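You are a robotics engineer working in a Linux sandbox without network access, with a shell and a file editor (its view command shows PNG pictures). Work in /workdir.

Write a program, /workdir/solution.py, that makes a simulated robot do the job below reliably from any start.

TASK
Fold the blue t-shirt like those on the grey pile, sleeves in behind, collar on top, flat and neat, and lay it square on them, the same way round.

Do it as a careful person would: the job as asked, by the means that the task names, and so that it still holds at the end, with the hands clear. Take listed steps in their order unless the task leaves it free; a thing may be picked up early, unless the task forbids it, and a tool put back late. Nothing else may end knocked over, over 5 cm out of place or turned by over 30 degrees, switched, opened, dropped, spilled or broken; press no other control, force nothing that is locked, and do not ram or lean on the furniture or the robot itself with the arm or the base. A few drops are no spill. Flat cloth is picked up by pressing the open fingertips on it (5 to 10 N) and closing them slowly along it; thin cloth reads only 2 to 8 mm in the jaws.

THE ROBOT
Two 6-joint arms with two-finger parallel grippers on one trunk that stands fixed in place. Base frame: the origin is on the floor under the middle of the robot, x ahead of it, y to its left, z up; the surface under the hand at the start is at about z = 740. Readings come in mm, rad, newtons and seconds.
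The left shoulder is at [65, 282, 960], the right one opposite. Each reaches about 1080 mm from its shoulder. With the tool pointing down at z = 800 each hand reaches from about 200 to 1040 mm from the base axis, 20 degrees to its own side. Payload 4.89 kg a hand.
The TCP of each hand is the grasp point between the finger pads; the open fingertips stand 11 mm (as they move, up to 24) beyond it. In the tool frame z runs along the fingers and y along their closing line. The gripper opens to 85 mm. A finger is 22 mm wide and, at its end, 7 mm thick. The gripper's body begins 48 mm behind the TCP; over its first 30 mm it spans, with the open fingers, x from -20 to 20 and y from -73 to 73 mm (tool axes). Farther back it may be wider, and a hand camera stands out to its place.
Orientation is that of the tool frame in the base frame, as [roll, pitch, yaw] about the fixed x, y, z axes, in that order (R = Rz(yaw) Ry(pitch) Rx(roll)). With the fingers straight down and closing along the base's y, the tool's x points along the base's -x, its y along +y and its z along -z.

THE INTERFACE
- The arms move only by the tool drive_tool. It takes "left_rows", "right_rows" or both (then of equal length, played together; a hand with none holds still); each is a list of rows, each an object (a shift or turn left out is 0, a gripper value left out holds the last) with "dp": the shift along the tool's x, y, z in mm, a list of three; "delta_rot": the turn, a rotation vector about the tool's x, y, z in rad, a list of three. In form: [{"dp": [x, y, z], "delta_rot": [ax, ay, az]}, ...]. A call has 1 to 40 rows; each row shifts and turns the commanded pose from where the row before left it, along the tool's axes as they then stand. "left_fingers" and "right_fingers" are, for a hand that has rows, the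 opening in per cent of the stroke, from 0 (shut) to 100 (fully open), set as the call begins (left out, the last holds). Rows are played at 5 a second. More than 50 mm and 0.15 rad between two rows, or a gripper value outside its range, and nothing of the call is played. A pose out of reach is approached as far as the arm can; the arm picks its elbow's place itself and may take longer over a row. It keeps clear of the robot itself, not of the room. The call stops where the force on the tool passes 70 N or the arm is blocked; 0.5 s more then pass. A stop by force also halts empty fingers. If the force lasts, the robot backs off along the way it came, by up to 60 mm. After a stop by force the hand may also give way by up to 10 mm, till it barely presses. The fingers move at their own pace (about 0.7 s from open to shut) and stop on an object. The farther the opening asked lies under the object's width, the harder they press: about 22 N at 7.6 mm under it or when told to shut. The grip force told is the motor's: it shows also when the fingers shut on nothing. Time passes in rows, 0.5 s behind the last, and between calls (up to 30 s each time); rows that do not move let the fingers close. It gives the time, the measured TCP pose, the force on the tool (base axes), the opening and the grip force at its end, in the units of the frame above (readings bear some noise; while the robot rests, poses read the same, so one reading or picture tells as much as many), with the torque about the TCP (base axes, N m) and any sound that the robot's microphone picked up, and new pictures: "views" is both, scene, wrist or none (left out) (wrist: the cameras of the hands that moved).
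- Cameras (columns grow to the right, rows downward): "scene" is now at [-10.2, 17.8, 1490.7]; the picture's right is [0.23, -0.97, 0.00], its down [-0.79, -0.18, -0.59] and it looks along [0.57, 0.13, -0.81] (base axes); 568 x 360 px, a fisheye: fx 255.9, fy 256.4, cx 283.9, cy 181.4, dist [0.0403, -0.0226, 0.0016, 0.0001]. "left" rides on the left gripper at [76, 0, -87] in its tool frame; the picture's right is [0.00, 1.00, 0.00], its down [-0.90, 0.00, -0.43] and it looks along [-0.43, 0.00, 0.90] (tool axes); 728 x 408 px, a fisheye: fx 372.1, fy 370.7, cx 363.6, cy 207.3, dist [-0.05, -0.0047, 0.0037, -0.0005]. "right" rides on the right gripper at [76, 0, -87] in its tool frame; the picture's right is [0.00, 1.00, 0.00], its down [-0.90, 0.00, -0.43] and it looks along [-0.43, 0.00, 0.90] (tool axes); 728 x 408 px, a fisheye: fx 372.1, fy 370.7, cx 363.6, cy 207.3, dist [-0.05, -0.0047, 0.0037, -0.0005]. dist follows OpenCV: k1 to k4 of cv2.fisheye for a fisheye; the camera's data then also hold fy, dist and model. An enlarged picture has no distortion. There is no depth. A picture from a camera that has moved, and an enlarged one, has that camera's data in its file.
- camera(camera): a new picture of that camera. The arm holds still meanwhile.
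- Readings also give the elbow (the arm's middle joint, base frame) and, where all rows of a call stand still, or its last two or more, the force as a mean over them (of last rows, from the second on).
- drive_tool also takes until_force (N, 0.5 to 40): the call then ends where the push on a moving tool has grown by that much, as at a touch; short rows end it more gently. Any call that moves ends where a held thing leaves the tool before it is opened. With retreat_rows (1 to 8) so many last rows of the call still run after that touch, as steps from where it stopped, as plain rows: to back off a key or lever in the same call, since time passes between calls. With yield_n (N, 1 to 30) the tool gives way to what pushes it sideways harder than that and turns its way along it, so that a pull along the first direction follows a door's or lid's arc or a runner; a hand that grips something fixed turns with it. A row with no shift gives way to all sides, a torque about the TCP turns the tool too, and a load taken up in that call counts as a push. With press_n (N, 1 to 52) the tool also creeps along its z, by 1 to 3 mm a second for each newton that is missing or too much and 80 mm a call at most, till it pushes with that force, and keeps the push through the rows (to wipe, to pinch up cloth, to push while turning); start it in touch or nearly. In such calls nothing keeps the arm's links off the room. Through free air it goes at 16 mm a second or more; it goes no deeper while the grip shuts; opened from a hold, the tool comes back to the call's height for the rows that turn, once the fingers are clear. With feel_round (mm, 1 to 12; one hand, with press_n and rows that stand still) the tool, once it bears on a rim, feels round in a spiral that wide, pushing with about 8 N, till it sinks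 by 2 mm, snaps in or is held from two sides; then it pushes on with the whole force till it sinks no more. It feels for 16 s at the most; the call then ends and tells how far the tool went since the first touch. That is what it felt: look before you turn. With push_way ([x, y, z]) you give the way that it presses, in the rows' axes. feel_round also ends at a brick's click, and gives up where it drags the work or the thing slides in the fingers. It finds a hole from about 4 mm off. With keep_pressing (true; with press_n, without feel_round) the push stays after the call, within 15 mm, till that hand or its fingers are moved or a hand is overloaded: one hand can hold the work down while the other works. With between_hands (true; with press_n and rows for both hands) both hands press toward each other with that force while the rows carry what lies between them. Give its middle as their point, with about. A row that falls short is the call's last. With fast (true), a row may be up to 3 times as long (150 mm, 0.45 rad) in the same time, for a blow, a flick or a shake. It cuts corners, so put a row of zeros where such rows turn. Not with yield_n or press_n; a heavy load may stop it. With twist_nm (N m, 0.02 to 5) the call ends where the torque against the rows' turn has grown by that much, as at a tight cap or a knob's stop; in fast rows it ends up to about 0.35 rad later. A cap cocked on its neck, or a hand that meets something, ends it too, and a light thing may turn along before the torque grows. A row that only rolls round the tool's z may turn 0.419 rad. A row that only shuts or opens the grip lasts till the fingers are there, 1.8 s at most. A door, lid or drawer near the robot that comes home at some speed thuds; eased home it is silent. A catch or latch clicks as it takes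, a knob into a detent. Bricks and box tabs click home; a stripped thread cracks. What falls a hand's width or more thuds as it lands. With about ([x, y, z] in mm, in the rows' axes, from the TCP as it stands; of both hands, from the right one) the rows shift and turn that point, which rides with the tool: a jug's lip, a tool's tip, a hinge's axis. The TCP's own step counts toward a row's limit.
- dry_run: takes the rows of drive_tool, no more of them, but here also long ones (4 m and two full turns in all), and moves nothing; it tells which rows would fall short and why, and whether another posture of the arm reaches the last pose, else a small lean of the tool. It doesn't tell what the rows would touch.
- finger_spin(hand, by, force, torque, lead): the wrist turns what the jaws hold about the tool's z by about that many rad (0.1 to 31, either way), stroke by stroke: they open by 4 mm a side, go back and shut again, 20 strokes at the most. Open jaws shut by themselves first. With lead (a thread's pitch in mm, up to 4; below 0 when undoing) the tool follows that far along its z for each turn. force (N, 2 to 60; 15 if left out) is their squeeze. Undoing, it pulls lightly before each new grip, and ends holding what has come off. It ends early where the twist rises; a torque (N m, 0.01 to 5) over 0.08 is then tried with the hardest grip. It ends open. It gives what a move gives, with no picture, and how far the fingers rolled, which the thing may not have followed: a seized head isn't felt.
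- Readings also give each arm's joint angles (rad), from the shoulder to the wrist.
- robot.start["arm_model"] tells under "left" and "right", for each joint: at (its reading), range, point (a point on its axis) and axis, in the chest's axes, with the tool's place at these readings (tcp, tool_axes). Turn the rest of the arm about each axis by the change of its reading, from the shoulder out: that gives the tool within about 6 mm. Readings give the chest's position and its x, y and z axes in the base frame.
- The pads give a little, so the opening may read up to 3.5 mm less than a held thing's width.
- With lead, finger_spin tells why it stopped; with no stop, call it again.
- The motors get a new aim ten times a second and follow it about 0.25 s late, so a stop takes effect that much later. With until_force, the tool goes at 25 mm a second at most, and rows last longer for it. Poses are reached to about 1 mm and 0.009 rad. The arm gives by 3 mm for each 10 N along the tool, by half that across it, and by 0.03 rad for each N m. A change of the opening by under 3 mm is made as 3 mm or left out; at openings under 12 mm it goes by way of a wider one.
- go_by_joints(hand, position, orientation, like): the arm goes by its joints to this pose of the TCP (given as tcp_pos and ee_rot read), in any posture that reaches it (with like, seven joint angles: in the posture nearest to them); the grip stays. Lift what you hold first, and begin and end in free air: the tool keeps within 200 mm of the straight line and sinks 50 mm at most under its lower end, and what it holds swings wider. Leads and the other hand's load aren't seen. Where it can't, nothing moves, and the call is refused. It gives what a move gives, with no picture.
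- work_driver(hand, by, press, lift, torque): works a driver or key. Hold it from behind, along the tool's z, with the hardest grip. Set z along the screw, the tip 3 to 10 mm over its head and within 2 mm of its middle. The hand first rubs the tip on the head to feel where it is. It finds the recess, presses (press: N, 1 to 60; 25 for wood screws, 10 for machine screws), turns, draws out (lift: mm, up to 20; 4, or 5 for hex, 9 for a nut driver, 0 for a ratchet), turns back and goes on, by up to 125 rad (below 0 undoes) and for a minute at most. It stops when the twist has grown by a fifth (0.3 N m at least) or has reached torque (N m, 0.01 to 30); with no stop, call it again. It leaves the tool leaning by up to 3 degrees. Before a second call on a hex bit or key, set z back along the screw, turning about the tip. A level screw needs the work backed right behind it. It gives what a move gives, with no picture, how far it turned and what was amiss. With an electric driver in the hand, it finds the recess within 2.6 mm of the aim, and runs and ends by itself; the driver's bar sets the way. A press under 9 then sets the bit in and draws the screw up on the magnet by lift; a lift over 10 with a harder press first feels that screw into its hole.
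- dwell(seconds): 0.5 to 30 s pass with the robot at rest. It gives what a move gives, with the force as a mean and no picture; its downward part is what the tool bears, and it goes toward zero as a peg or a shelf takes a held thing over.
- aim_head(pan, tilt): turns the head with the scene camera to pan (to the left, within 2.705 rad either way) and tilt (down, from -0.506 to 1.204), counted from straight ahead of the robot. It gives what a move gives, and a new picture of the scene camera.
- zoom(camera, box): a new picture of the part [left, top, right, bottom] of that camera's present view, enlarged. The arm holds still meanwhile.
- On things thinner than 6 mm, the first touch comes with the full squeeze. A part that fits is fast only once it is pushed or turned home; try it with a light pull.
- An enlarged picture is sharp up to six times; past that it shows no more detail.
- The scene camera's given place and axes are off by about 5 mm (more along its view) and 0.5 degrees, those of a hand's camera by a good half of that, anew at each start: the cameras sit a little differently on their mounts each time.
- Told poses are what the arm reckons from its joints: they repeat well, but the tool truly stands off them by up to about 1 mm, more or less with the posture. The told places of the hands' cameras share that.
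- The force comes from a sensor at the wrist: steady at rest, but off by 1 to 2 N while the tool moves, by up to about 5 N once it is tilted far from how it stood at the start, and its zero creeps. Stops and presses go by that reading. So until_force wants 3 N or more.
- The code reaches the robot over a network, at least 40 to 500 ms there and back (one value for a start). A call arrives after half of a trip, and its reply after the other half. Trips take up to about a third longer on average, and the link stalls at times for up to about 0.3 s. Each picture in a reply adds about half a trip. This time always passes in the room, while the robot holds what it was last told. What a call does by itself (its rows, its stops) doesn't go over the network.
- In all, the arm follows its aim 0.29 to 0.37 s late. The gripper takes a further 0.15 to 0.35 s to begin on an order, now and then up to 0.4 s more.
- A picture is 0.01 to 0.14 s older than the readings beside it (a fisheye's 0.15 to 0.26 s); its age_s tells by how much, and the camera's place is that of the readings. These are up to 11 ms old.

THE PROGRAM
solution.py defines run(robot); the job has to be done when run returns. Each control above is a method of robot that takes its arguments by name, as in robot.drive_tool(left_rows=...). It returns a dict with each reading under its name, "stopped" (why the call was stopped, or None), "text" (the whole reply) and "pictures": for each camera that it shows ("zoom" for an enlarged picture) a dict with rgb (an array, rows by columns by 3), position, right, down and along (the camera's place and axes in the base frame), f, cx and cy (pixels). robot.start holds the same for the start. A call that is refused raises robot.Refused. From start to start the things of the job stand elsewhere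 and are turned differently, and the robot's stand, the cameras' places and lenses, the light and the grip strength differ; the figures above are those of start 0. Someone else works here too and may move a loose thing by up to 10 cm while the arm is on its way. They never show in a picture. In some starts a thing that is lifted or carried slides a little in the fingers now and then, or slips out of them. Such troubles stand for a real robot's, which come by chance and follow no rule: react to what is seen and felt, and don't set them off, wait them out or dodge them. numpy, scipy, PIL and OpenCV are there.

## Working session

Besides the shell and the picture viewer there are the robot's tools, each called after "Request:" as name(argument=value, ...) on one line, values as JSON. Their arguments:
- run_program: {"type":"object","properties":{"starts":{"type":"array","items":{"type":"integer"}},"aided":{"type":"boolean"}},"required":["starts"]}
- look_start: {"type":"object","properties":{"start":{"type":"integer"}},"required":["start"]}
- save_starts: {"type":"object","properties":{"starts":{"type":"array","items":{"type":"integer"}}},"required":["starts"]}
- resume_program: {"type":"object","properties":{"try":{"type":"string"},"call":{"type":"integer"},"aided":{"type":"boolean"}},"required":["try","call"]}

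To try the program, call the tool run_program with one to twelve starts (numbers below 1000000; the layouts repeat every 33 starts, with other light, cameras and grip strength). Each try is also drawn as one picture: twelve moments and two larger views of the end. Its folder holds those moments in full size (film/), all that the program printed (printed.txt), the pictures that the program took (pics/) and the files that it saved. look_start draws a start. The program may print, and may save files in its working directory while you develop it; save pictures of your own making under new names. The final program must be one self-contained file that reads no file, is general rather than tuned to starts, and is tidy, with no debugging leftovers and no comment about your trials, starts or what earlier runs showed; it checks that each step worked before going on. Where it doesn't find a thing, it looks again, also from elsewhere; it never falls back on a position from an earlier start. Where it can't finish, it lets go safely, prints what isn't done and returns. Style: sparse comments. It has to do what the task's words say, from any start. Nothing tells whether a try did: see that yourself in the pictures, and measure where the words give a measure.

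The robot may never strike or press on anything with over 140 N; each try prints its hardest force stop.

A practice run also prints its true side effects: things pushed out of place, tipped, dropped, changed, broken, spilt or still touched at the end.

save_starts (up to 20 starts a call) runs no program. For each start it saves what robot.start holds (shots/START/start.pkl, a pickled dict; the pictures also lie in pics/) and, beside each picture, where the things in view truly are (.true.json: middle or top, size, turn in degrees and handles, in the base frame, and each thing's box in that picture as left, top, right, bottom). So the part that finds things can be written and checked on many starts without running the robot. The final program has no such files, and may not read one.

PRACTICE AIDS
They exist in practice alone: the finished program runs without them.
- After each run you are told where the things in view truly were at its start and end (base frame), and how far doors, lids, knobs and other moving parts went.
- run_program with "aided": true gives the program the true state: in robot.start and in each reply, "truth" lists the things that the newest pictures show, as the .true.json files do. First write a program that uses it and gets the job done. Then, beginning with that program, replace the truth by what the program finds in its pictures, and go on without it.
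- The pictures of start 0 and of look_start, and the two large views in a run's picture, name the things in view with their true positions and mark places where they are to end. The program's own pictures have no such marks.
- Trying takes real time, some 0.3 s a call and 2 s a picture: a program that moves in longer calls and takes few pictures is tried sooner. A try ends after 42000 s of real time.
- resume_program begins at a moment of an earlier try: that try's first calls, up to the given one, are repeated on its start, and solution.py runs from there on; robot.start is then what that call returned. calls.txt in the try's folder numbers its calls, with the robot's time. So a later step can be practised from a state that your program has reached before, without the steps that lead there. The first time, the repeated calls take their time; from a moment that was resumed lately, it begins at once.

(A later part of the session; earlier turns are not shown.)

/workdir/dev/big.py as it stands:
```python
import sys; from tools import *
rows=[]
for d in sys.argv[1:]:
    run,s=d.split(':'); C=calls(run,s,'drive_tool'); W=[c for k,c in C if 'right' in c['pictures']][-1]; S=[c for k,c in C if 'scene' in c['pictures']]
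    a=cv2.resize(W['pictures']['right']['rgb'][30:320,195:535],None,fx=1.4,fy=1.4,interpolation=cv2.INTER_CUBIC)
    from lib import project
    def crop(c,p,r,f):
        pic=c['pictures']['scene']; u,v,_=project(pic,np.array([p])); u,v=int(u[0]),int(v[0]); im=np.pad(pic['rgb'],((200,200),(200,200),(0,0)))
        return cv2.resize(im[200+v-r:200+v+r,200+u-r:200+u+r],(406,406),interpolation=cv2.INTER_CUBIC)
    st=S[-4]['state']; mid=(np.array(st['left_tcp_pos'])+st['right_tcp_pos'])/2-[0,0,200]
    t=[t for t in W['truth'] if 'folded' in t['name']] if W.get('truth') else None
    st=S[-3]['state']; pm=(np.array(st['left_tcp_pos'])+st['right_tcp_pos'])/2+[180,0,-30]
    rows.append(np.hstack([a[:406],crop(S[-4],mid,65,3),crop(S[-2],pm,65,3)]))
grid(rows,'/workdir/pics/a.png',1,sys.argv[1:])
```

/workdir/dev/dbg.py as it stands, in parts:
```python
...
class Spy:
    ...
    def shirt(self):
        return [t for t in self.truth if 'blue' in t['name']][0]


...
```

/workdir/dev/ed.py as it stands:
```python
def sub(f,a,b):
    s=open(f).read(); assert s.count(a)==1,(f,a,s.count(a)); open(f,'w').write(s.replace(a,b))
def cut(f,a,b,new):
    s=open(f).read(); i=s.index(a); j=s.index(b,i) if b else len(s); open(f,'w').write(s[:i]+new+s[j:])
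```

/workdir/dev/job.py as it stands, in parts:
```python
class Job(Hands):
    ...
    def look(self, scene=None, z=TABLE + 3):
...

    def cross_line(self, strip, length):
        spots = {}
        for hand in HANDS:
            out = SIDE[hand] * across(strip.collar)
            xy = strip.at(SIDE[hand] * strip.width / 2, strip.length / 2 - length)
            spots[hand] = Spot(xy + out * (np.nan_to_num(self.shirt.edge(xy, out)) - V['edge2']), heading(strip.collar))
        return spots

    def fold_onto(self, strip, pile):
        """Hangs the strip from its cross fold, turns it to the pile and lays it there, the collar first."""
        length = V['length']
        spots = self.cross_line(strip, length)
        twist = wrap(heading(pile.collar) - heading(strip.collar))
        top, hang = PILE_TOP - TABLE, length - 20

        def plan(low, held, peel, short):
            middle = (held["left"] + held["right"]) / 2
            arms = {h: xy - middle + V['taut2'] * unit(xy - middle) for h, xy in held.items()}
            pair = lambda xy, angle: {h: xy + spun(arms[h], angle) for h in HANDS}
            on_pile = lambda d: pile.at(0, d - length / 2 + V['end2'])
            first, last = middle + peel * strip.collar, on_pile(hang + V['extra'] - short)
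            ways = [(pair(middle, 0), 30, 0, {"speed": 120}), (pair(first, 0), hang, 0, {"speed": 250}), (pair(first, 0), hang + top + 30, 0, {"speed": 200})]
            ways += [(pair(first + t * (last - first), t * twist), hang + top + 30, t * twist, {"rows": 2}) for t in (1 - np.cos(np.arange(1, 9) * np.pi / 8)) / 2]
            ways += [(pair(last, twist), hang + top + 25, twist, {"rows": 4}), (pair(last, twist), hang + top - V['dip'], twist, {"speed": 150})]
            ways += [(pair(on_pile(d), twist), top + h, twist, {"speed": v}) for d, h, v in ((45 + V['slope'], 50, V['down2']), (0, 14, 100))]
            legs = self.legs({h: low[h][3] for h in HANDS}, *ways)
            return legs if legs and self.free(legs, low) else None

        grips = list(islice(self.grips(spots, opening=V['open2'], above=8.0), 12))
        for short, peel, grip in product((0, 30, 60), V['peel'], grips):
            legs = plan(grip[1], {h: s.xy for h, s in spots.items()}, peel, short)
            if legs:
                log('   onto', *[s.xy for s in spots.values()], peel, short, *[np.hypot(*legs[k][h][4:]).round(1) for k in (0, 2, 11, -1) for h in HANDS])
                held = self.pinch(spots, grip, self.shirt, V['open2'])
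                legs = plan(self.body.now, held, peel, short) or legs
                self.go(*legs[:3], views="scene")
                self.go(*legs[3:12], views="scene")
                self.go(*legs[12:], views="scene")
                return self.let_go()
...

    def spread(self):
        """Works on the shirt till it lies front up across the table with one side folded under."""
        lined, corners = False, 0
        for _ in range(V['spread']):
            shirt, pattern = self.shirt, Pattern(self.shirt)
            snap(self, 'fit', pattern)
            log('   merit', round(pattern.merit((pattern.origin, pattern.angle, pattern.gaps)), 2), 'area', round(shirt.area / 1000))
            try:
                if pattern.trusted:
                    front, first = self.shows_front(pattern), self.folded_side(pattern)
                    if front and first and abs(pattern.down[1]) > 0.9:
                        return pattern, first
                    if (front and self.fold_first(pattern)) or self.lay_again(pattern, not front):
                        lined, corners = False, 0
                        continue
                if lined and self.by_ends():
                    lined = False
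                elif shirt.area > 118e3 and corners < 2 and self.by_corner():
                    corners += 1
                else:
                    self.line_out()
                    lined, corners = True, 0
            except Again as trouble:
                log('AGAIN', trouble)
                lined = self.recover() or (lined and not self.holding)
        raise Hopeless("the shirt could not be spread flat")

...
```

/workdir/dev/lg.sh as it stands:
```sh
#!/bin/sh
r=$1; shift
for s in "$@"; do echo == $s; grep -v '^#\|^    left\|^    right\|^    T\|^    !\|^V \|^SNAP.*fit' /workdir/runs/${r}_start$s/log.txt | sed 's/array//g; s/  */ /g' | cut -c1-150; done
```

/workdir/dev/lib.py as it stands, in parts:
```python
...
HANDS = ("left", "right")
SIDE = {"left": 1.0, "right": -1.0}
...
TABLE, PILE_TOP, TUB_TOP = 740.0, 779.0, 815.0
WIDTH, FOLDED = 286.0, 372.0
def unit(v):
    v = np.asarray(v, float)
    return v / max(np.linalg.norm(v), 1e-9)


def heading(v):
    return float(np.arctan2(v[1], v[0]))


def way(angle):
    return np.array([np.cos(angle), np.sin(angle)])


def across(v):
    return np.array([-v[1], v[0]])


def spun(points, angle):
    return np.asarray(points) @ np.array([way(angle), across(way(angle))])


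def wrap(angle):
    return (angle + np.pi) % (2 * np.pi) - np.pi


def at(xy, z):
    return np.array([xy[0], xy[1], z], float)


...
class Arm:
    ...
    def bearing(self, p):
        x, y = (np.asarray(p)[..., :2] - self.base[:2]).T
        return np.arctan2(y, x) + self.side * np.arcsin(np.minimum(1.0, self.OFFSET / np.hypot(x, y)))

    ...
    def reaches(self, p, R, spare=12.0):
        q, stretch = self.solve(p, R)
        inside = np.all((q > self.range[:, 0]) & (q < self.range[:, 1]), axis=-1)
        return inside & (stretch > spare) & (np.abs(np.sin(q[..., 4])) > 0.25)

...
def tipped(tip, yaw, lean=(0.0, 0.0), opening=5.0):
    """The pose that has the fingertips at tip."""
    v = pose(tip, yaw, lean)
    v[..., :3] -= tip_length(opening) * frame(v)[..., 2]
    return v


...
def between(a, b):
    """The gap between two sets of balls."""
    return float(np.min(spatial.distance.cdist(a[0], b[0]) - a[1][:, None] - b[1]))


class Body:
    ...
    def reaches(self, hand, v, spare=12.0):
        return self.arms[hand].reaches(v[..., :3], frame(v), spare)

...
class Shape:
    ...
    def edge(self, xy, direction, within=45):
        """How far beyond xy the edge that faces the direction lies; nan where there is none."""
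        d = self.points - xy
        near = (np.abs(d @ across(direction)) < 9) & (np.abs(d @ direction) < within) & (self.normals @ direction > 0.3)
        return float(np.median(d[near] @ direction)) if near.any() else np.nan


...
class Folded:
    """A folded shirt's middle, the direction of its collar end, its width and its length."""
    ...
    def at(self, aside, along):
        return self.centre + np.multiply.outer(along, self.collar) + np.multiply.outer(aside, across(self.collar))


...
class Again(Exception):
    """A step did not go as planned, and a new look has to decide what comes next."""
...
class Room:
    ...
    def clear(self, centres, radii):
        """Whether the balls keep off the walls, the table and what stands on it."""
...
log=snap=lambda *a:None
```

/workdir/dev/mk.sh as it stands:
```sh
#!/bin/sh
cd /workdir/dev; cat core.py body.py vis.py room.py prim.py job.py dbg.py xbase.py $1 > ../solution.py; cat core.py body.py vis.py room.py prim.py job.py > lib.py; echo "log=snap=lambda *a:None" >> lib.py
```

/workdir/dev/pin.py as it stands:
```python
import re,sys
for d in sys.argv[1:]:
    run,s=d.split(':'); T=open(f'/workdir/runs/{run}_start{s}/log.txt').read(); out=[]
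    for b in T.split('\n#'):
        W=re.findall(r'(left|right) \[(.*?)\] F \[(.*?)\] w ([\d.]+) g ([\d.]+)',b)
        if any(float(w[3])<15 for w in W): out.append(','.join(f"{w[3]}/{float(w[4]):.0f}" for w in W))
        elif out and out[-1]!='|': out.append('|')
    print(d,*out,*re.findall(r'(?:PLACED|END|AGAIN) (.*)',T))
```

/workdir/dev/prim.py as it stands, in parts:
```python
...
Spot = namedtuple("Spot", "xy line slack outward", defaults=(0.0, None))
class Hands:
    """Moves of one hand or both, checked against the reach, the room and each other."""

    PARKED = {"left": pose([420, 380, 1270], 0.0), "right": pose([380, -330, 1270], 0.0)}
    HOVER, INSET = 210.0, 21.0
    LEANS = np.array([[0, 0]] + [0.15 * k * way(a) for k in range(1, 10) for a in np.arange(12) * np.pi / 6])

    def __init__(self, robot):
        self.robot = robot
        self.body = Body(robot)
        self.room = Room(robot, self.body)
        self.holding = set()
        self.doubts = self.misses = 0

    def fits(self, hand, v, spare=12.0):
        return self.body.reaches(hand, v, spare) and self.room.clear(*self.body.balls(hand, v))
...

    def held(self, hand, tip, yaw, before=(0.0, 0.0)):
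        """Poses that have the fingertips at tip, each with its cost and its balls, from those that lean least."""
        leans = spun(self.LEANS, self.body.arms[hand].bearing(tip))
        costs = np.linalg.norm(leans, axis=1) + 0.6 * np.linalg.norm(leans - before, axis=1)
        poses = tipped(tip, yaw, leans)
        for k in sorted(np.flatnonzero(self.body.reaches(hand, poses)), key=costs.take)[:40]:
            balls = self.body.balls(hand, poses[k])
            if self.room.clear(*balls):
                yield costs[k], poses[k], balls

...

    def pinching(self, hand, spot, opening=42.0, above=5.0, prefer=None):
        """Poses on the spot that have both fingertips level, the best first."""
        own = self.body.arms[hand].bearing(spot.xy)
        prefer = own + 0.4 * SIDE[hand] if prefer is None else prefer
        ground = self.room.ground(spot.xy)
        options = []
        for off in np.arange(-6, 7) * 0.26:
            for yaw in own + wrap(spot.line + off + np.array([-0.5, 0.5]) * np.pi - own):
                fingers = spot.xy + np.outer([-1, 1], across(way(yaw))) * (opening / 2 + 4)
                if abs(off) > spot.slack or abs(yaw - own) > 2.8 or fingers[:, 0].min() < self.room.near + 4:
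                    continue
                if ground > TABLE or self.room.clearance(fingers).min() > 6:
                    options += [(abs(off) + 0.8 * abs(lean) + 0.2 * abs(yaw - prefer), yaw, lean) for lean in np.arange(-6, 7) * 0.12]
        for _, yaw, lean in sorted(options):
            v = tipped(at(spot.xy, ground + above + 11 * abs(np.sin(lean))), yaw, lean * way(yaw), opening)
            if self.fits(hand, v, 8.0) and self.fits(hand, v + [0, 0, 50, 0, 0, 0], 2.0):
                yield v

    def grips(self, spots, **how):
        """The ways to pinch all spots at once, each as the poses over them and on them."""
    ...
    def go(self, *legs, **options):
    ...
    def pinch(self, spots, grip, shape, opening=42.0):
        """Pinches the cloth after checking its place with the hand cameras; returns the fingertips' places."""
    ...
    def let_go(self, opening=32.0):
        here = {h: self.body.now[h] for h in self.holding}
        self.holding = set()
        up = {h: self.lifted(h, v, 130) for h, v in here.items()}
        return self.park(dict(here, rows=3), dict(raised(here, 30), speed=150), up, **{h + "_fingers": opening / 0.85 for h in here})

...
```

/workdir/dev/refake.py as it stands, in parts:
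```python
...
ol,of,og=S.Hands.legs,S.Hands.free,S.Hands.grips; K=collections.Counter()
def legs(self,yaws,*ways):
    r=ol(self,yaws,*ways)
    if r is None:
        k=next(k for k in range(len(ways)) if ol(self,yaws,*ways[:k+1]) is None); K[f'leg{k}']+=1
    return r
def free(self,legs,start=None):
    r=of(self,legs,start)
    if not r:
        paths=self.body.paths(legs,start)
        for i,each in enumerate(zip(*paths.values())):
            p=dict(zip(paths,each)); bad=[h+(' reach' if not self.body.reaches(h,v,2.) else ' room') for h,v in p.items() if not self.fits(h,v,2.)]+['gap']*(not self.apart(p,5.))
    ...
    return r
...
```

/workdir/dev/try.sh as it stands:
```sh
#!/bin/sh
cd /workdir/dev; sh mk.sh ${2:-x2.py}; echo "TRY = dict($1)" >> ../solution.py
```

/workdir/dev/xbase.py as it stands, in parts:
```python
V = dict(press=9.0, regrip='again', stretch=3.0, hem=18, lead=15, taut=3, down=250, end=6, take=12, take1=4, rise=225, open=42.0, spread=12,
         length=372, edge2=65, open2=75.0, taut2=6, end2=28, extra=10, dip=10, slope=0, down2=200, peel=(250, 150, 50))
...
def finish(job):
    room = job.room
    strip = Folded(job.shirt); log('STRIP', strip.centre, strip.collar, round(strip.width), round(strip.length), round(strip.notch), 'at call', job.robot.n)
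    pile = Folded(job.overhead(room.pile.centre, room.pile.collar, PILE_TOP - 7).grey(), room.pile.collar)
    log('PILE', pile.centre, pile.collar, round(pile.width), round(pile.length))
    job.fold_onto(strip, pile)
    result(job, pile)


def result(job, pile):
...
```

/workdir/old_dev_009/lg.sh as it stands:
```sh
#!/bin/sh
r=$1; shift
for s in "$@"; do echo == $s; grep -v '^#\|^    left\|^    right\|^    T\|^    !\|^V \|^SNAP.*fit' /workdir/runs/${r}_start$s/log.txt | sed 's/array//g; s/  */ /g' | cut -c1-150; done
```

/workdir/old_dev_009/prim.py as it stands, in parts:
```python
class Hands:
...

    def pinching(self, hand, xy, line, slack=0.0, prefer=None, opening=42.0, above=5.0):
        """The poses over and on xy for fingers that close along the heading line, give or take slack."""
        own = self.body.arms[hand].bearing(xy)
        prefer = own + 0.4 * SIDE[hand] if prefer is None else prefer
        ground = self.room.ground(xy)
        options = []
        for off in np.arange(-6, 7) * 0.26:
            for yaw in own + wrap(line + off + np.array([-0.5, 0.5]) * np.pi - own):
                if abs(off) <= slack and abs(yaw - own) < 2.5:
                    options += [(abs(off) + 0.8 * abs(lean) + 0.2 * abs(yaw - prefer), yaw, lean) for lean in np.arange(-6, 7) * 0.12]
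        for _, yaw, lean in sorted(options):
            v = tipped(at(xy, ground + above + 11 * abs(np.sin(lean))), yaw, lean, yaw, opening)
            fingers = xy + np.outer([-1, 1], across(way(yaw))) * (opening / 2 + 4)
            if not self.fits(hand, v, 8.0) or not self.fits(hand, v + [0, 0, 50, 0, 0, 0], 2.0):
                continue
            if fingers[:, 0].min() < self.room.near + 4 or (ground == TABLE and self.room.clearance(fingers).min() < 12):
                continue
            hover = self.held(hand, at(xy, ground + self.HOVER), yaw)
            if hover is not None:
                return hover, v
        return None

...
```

```bash
cd /workdir/dev; python - <<'E'
from ed import *
cut('prim.py','    def held(self','    def pinching','''    def held(self, hand, tip, yaw, before=(0.0, 0.0), roll=None):
        """Poses that have the fingertips at tip, each with its cost and its balls, from those that lean least.

        With roll, the lean about the closing line stays at that, so that the cloth is not twisted in its own plane.
        """
        if roll is None:
            poses = tipped(tip, yaw, spun(self.LEANS, self.body.arms[hand].bearing(tip)))
        else:
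            poses = tipped(tip, yaw, roll * way(yaw) + np.outer(self.PITCHES, across(way(yaw))))
            poses[:, 3] -= roll * self.PITCHES / 2
        costs = np.linalg.norm(poses[:, 4:], axis=1) + 0.6 * np.linalg.norm(poses[:, 4:] - before, axis=1)
        for k in sorted(np.flatnonzero(self.body.reaches(hand, poses)), key=costs.take)[:40]:
            balls = self.body.balls(hand, poses[k])
            if self.room.clear(*balls):
                yield costs[k], poses[k], balls

    def poses(self, places, height, yaws, before=None, rolls=None):
        """Poses for fingertips at these places, leaning away from each other as far as they must."""
        for count in (1, 30):
            options = [list(islice(self.held(h, at(xy, TABLE + height), yaws[h], before[h][4:] if before else (0, 0), rolls and rolls[h]), count))
                       for h, xy in places.items()]
            if not all(options):
                break
            for choice in sorted(product(*options), key=lambda each: sum(c[0] + c[0]**2 for c in each)):
                if len(choice) < 2 or between(choice[0][2], choice[1][2]) > 15:
                    return {h: c[1] for h, c in zip(places, choice)}
        return None

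    def legs(self, yaws, *ways, rolls=None):
        """Turns (fingertip places, height, twist, leg options) into legs; None if one is out of reach."""
        legs = []
        for places, height, twist, options in ways:
            poses = self.poses(places, height, {h: yaws[h] + twist for h in places}, legs[-1] if legs else None, rolls)
            if poses is None:
                return None
            legs.append(dict(poses, **options))
        return legs

''')
sub('prim.py','''np.arange(12) * np.pi / 6])
''','''np.arange(12) * np.pi / 6])
    PITCHES = np.arange(-12, 13) * 0.1
''')
sub('prim.py','''opening=42.0, above=5.0, prefer=None):''','''opening=42.0, above=5.0):''')
sub('prim.py','''        prefer = own + 0.4 * SIDE[hand] if prefer is None else prefer
''','''        prefer = own + 0.4 * SIDE[hand]
''')
cut('job.py','    def cross_line','    def spread','''    def cross_line(self, strip, length):
        spots = {}
        for side in (1, -1):
            out = side * across(strip.collar)
            xy = strip.at(side * strip.width / 2, strip.length / 2 - length)
            spots[side] = Spot(xy + out * (np.nan_to_num(self.shirt.edge(xy, out)) - V['edge2']), heading(strip.collar))
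        return spots[1], spots[-1]

    def plan_carry(self, low, held, collar, length, end, to, top, peel):
        """Legs that hang the strip from its cross fold and lay it collar first, the fold at end and the collar pointing to."""
        twist, hang = wrap(heading(to) - heading(collar)), length - 20
        middle = (held["left"] + held["right"]) / 2
        arms = {h: xy - middle + V['taut2'] * unit(xy - middle) for h, xy in held.items()}
        pair = lambda xy, angle: {h: xy + spun(arms[h], angle) for h in HANDS}
        first, last = middle + peel * collar, end + (hang + V['extra']) * to
        ways = [(pair(middle, 0), 30, 0, {"speed": 120}), (pair(first, 0), hang, 0, {"speed": 250}), (pair(first, 0), hang + 70, 0, {"speed": 200})]
        ways += [(pair(first + t * (last - first), t * twist), hang + 70, t * twist, {"rows": 2}) for t in (1 - np.cos(np.arange(1, 9) * np.pi / 8)) / 2]
        ways += [(pair(last, twist), hang + top + 25, twist, {"rows": 4}), (pair(last, twist), hang + top - V['dip'], twist, {"speed": 150})]
        ways += [(pair(end + d * to, twist), top + h, twist, {"speed": v}) for d, h, v in ((45 + V['slope'], 50, V['down2']), (0, 14, 100))]
        legs = self.legs({h: low[h][3] for h in HANDS}, *ways, rolls={h: low[h][4:] @ way(low[h][3]) for h in HANDS})
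        return legs if legs and self.free(legs, low) else None

    def fold_onto(self, strip, length, end, to, top, opening):
        spots = dict(zip(HANDS, self.cross_line(strip, length)))
        end = end + V['end2'] * to
        for grip, peel in product(islice(self.grips(spots, opening=opening, above=8.0), 60), V['peel']):
            legs = self.plan_carry(grip[1], {h: s.xy for h, s in spots.items()}, strip.collar, length, end, to, top, peel)
            if legs:
                log('   onto', *[s.xy for s in spots.values()], peel, *[legs[k][h][4:].round(1) for k in (0, 11, -1) for h in HANDS])
                held = self.pinch(spots, grip, self.shirt, opening)
                legs = self.plan_carry(self.body.now, held, strip.collar, length, end, to, top, peel) or legs
                self.go(*legs[:3], views="scene")
                self.go(*legs[3:12], views="scene")
                self.go(*legs[12:], views="scene")
                return self.let_go()
        raise Again("the pile is out of reach")

''')
cut('xbase.py','    job.fold_onto(strip, pile)','    result(job','''    if V.get('two'):
        job.look(job.fold_onto(strip, V['length'] + V['two'], np.array([330., 120.]), way(0), 0, V['open2']), TABLE + 14)
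        strip = Folded(job.shirt, way(0)); log('PACKET', strip.centre, strip.collar, round(strip.width), round(strip.length))
    job.fold_onto(strip, V['length'], pile.at(0, -FOLDED / 2), pile.collar, PILE_TOP - TABLE, V.get('open3', V['open2']))
''')
E
sh try.sh "edge2=60, two=45, open3=60."; python refake.py 020:6; tail -3 /tmp/fake/log.txt
```

```text
    right [507.0, -286.8, 1183.8] F [-0.4, 1.2, 0.6] w 85.1 g 0.1
    T [[609, 535, 742], [504, 529, 742], [619, -24, 747], [508, -5, 741]] neck [565, -136, 742] open 0.53 top 769.0
PILE [ 509.79 -372.38] [1.   0.07] 277 353Traceback (most recent call last):
  File "/workdir/dev/refake.py", line 27, in <module>
    try: S.run(R())
         ~~~~~^^^^^
  File "/workdir/solution.py", line 1233, in run
    finish(job)
    ~~~~~~^^^^^
  File "/workdir/solution.py", line 1211, in finish
    job.look(job.fold_onto(strip, V['length'] + V['two'], np.array([330., 120.]), way(0), 0, V['open2']), TABLE + 14)
             ~~~~~~~~~~~~~^^^^^^^^^^^^^^^^^^^^^^^^^^^^^^^^^^^^^^^^^^^^^^^^^^^^^^^^^^^^^^^^^^^^^^^^^^^^^^
  File "/workdir/solution.py", line 1088, in fold_onto
    legs = self.plan_carry(grip[1], {h: s.xy for h, s in spots.items()}, strip.collar, length, end, to, top, peel)
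  File "/workdir/solution.py", line 1081, in plan_carry
    legs = self.legs({h: low[h][3] for h in HANDS}, *ways, rolls={h: low[h][4:] @ way(low[h][3]) for h in HANDS})
TypeError: legs() got an unexpected keyword argument 'rolls'
```

```bash
cd /workdir/dev; sed -i 's/def legs(self,yaws,\*ways):/def legs(self,yaws,*ways,**kw):/; s/r=ol(self,yaws,\*ways)/r=ol(self,yaws,*ways,**kw)/; s/\*ways\[:k+1\])/*ways[:k+1],**kw)/' refake.py; rm /tmp/fake/log.txt; time python refake.py 020:6 2>&1 | tail -8; grep onto /tmp/fake/log.txt
```

```text
planned
   onto [636.45 260.77] [494.45 258.86] 250 [-0.1 -0. ] [0.2 0. ] [-0.  -0.1] [0.2 0.2] [-0.  -0.1] [0.2 0.2]
real	0m3.983s
user	0m3.138s
sys	0m0.095s
```

Request:
resume_program(try="010_start6", call=94, aided=true)

```text
start 6: the program ran to its end; ended at 264 s after 25 calls; force stops 0; side effects: none; picture: runs/022_start6/film.png
truly, at the start (base frame, mm): blue work t-shirt middle [529.0, 138.0, 779.0], its own corners (two of the hem, then the upper outer ends) [[434.0, 231.0, 742.0], [495.0, 175.0, 742.0], [487.0, 82.0, 741.0], [509.0, 282.0, 741.0]], the middle of its top edge [633.0, 77.0, 742.0], 14% lying open; folded work t-shirt middle [510.0, -376.0, 769.0], turned -85.0 degrees; folded work t-shirt middle [525.0, -366.0, 749.0], turned -88.0 degrees
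truly, at the end (base frame, mm): blue work t-shirt middle [490.0, -376.0, 791.0], its own corners (two of the hem, then the upper outer ends) [[565.0, -310.0, 785.0], [546.0, -422.0, 793.0], [577.0, -375.0, 786.0], [580.0, -330.0, 780.0]], the middle of its top edge [705.0, -357.0, 767.0], 34% lying open
off 4 -3 ang 0.8 size 291 394 ext -197 203 -152 153
```

```bash
cd /workdir/dev; rm -f ../pics/a.png; python pin.py 022:6; sh lg.sh 022 6; python big.py 022:6; python - <<'E'
from PIL import Image
a=Image.open('/workdir/pics/a.png'); b=Image.open('/workdir/runs/022_start6/v02.png'); b=b.resize((b.width*406//b.height,406))
o=Image.new('RGB',(a.width+b.width,406)); o.paste(b,(0,0)); o.paste(a,(b.width,0)); o.save('/workdir/pics/a.png')
E
```

```text
022:6 5.9/31,7.0/19 5.9/31,7.0/18 5.9/31,6.7/19 5.5/30,6.7/17 5.9/30,6.7/17 | 9.6/38,8.9/43 9.2/35,8.9/43 9.2/35,8.9/42 8.9/34,8.9/43 8.5/32,8.5/42 | off 4 -3 ang 0.8 size 291 394 ext -197 203 -152 153
== 6
SNAP 1 look error [0. 0.]
STRIP [568.14 188.02] [ 0.01 -1. ] 270 690 19 at call 3
PILE [ 509.29 -371.72] [1. 0.07] 277 352
 onto [636.47 261.11] [494.45 259.28] 250 [-0.1 -0. ] [0.2 0. ] [-0. -0.1] [0.2 0.2] [-0. -0.1] [0.2 0.2]
 reg [-4.03 -4.5 ] 64 0.98
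 reg [0.33 5.48] 220 0.81
SNAP 2 look error [-1.85 0.49]
PACKET [535.5 109.8] [ 1. -0.04] 287 405
 onto [368.86 195.02] [363.46 41.15] 250 [ 0. -0.] [0. 0.] [0.9 0.1] [-0. 0.] [0. 0.] [-0. 0.]
 reg [-6.38 -0.87] 168 0.99
 reg [-2.63 6.61] 167 0.99
PLACED off 4 -3 ang 0.8 size 291 394 ext -197 203 -152 153
```

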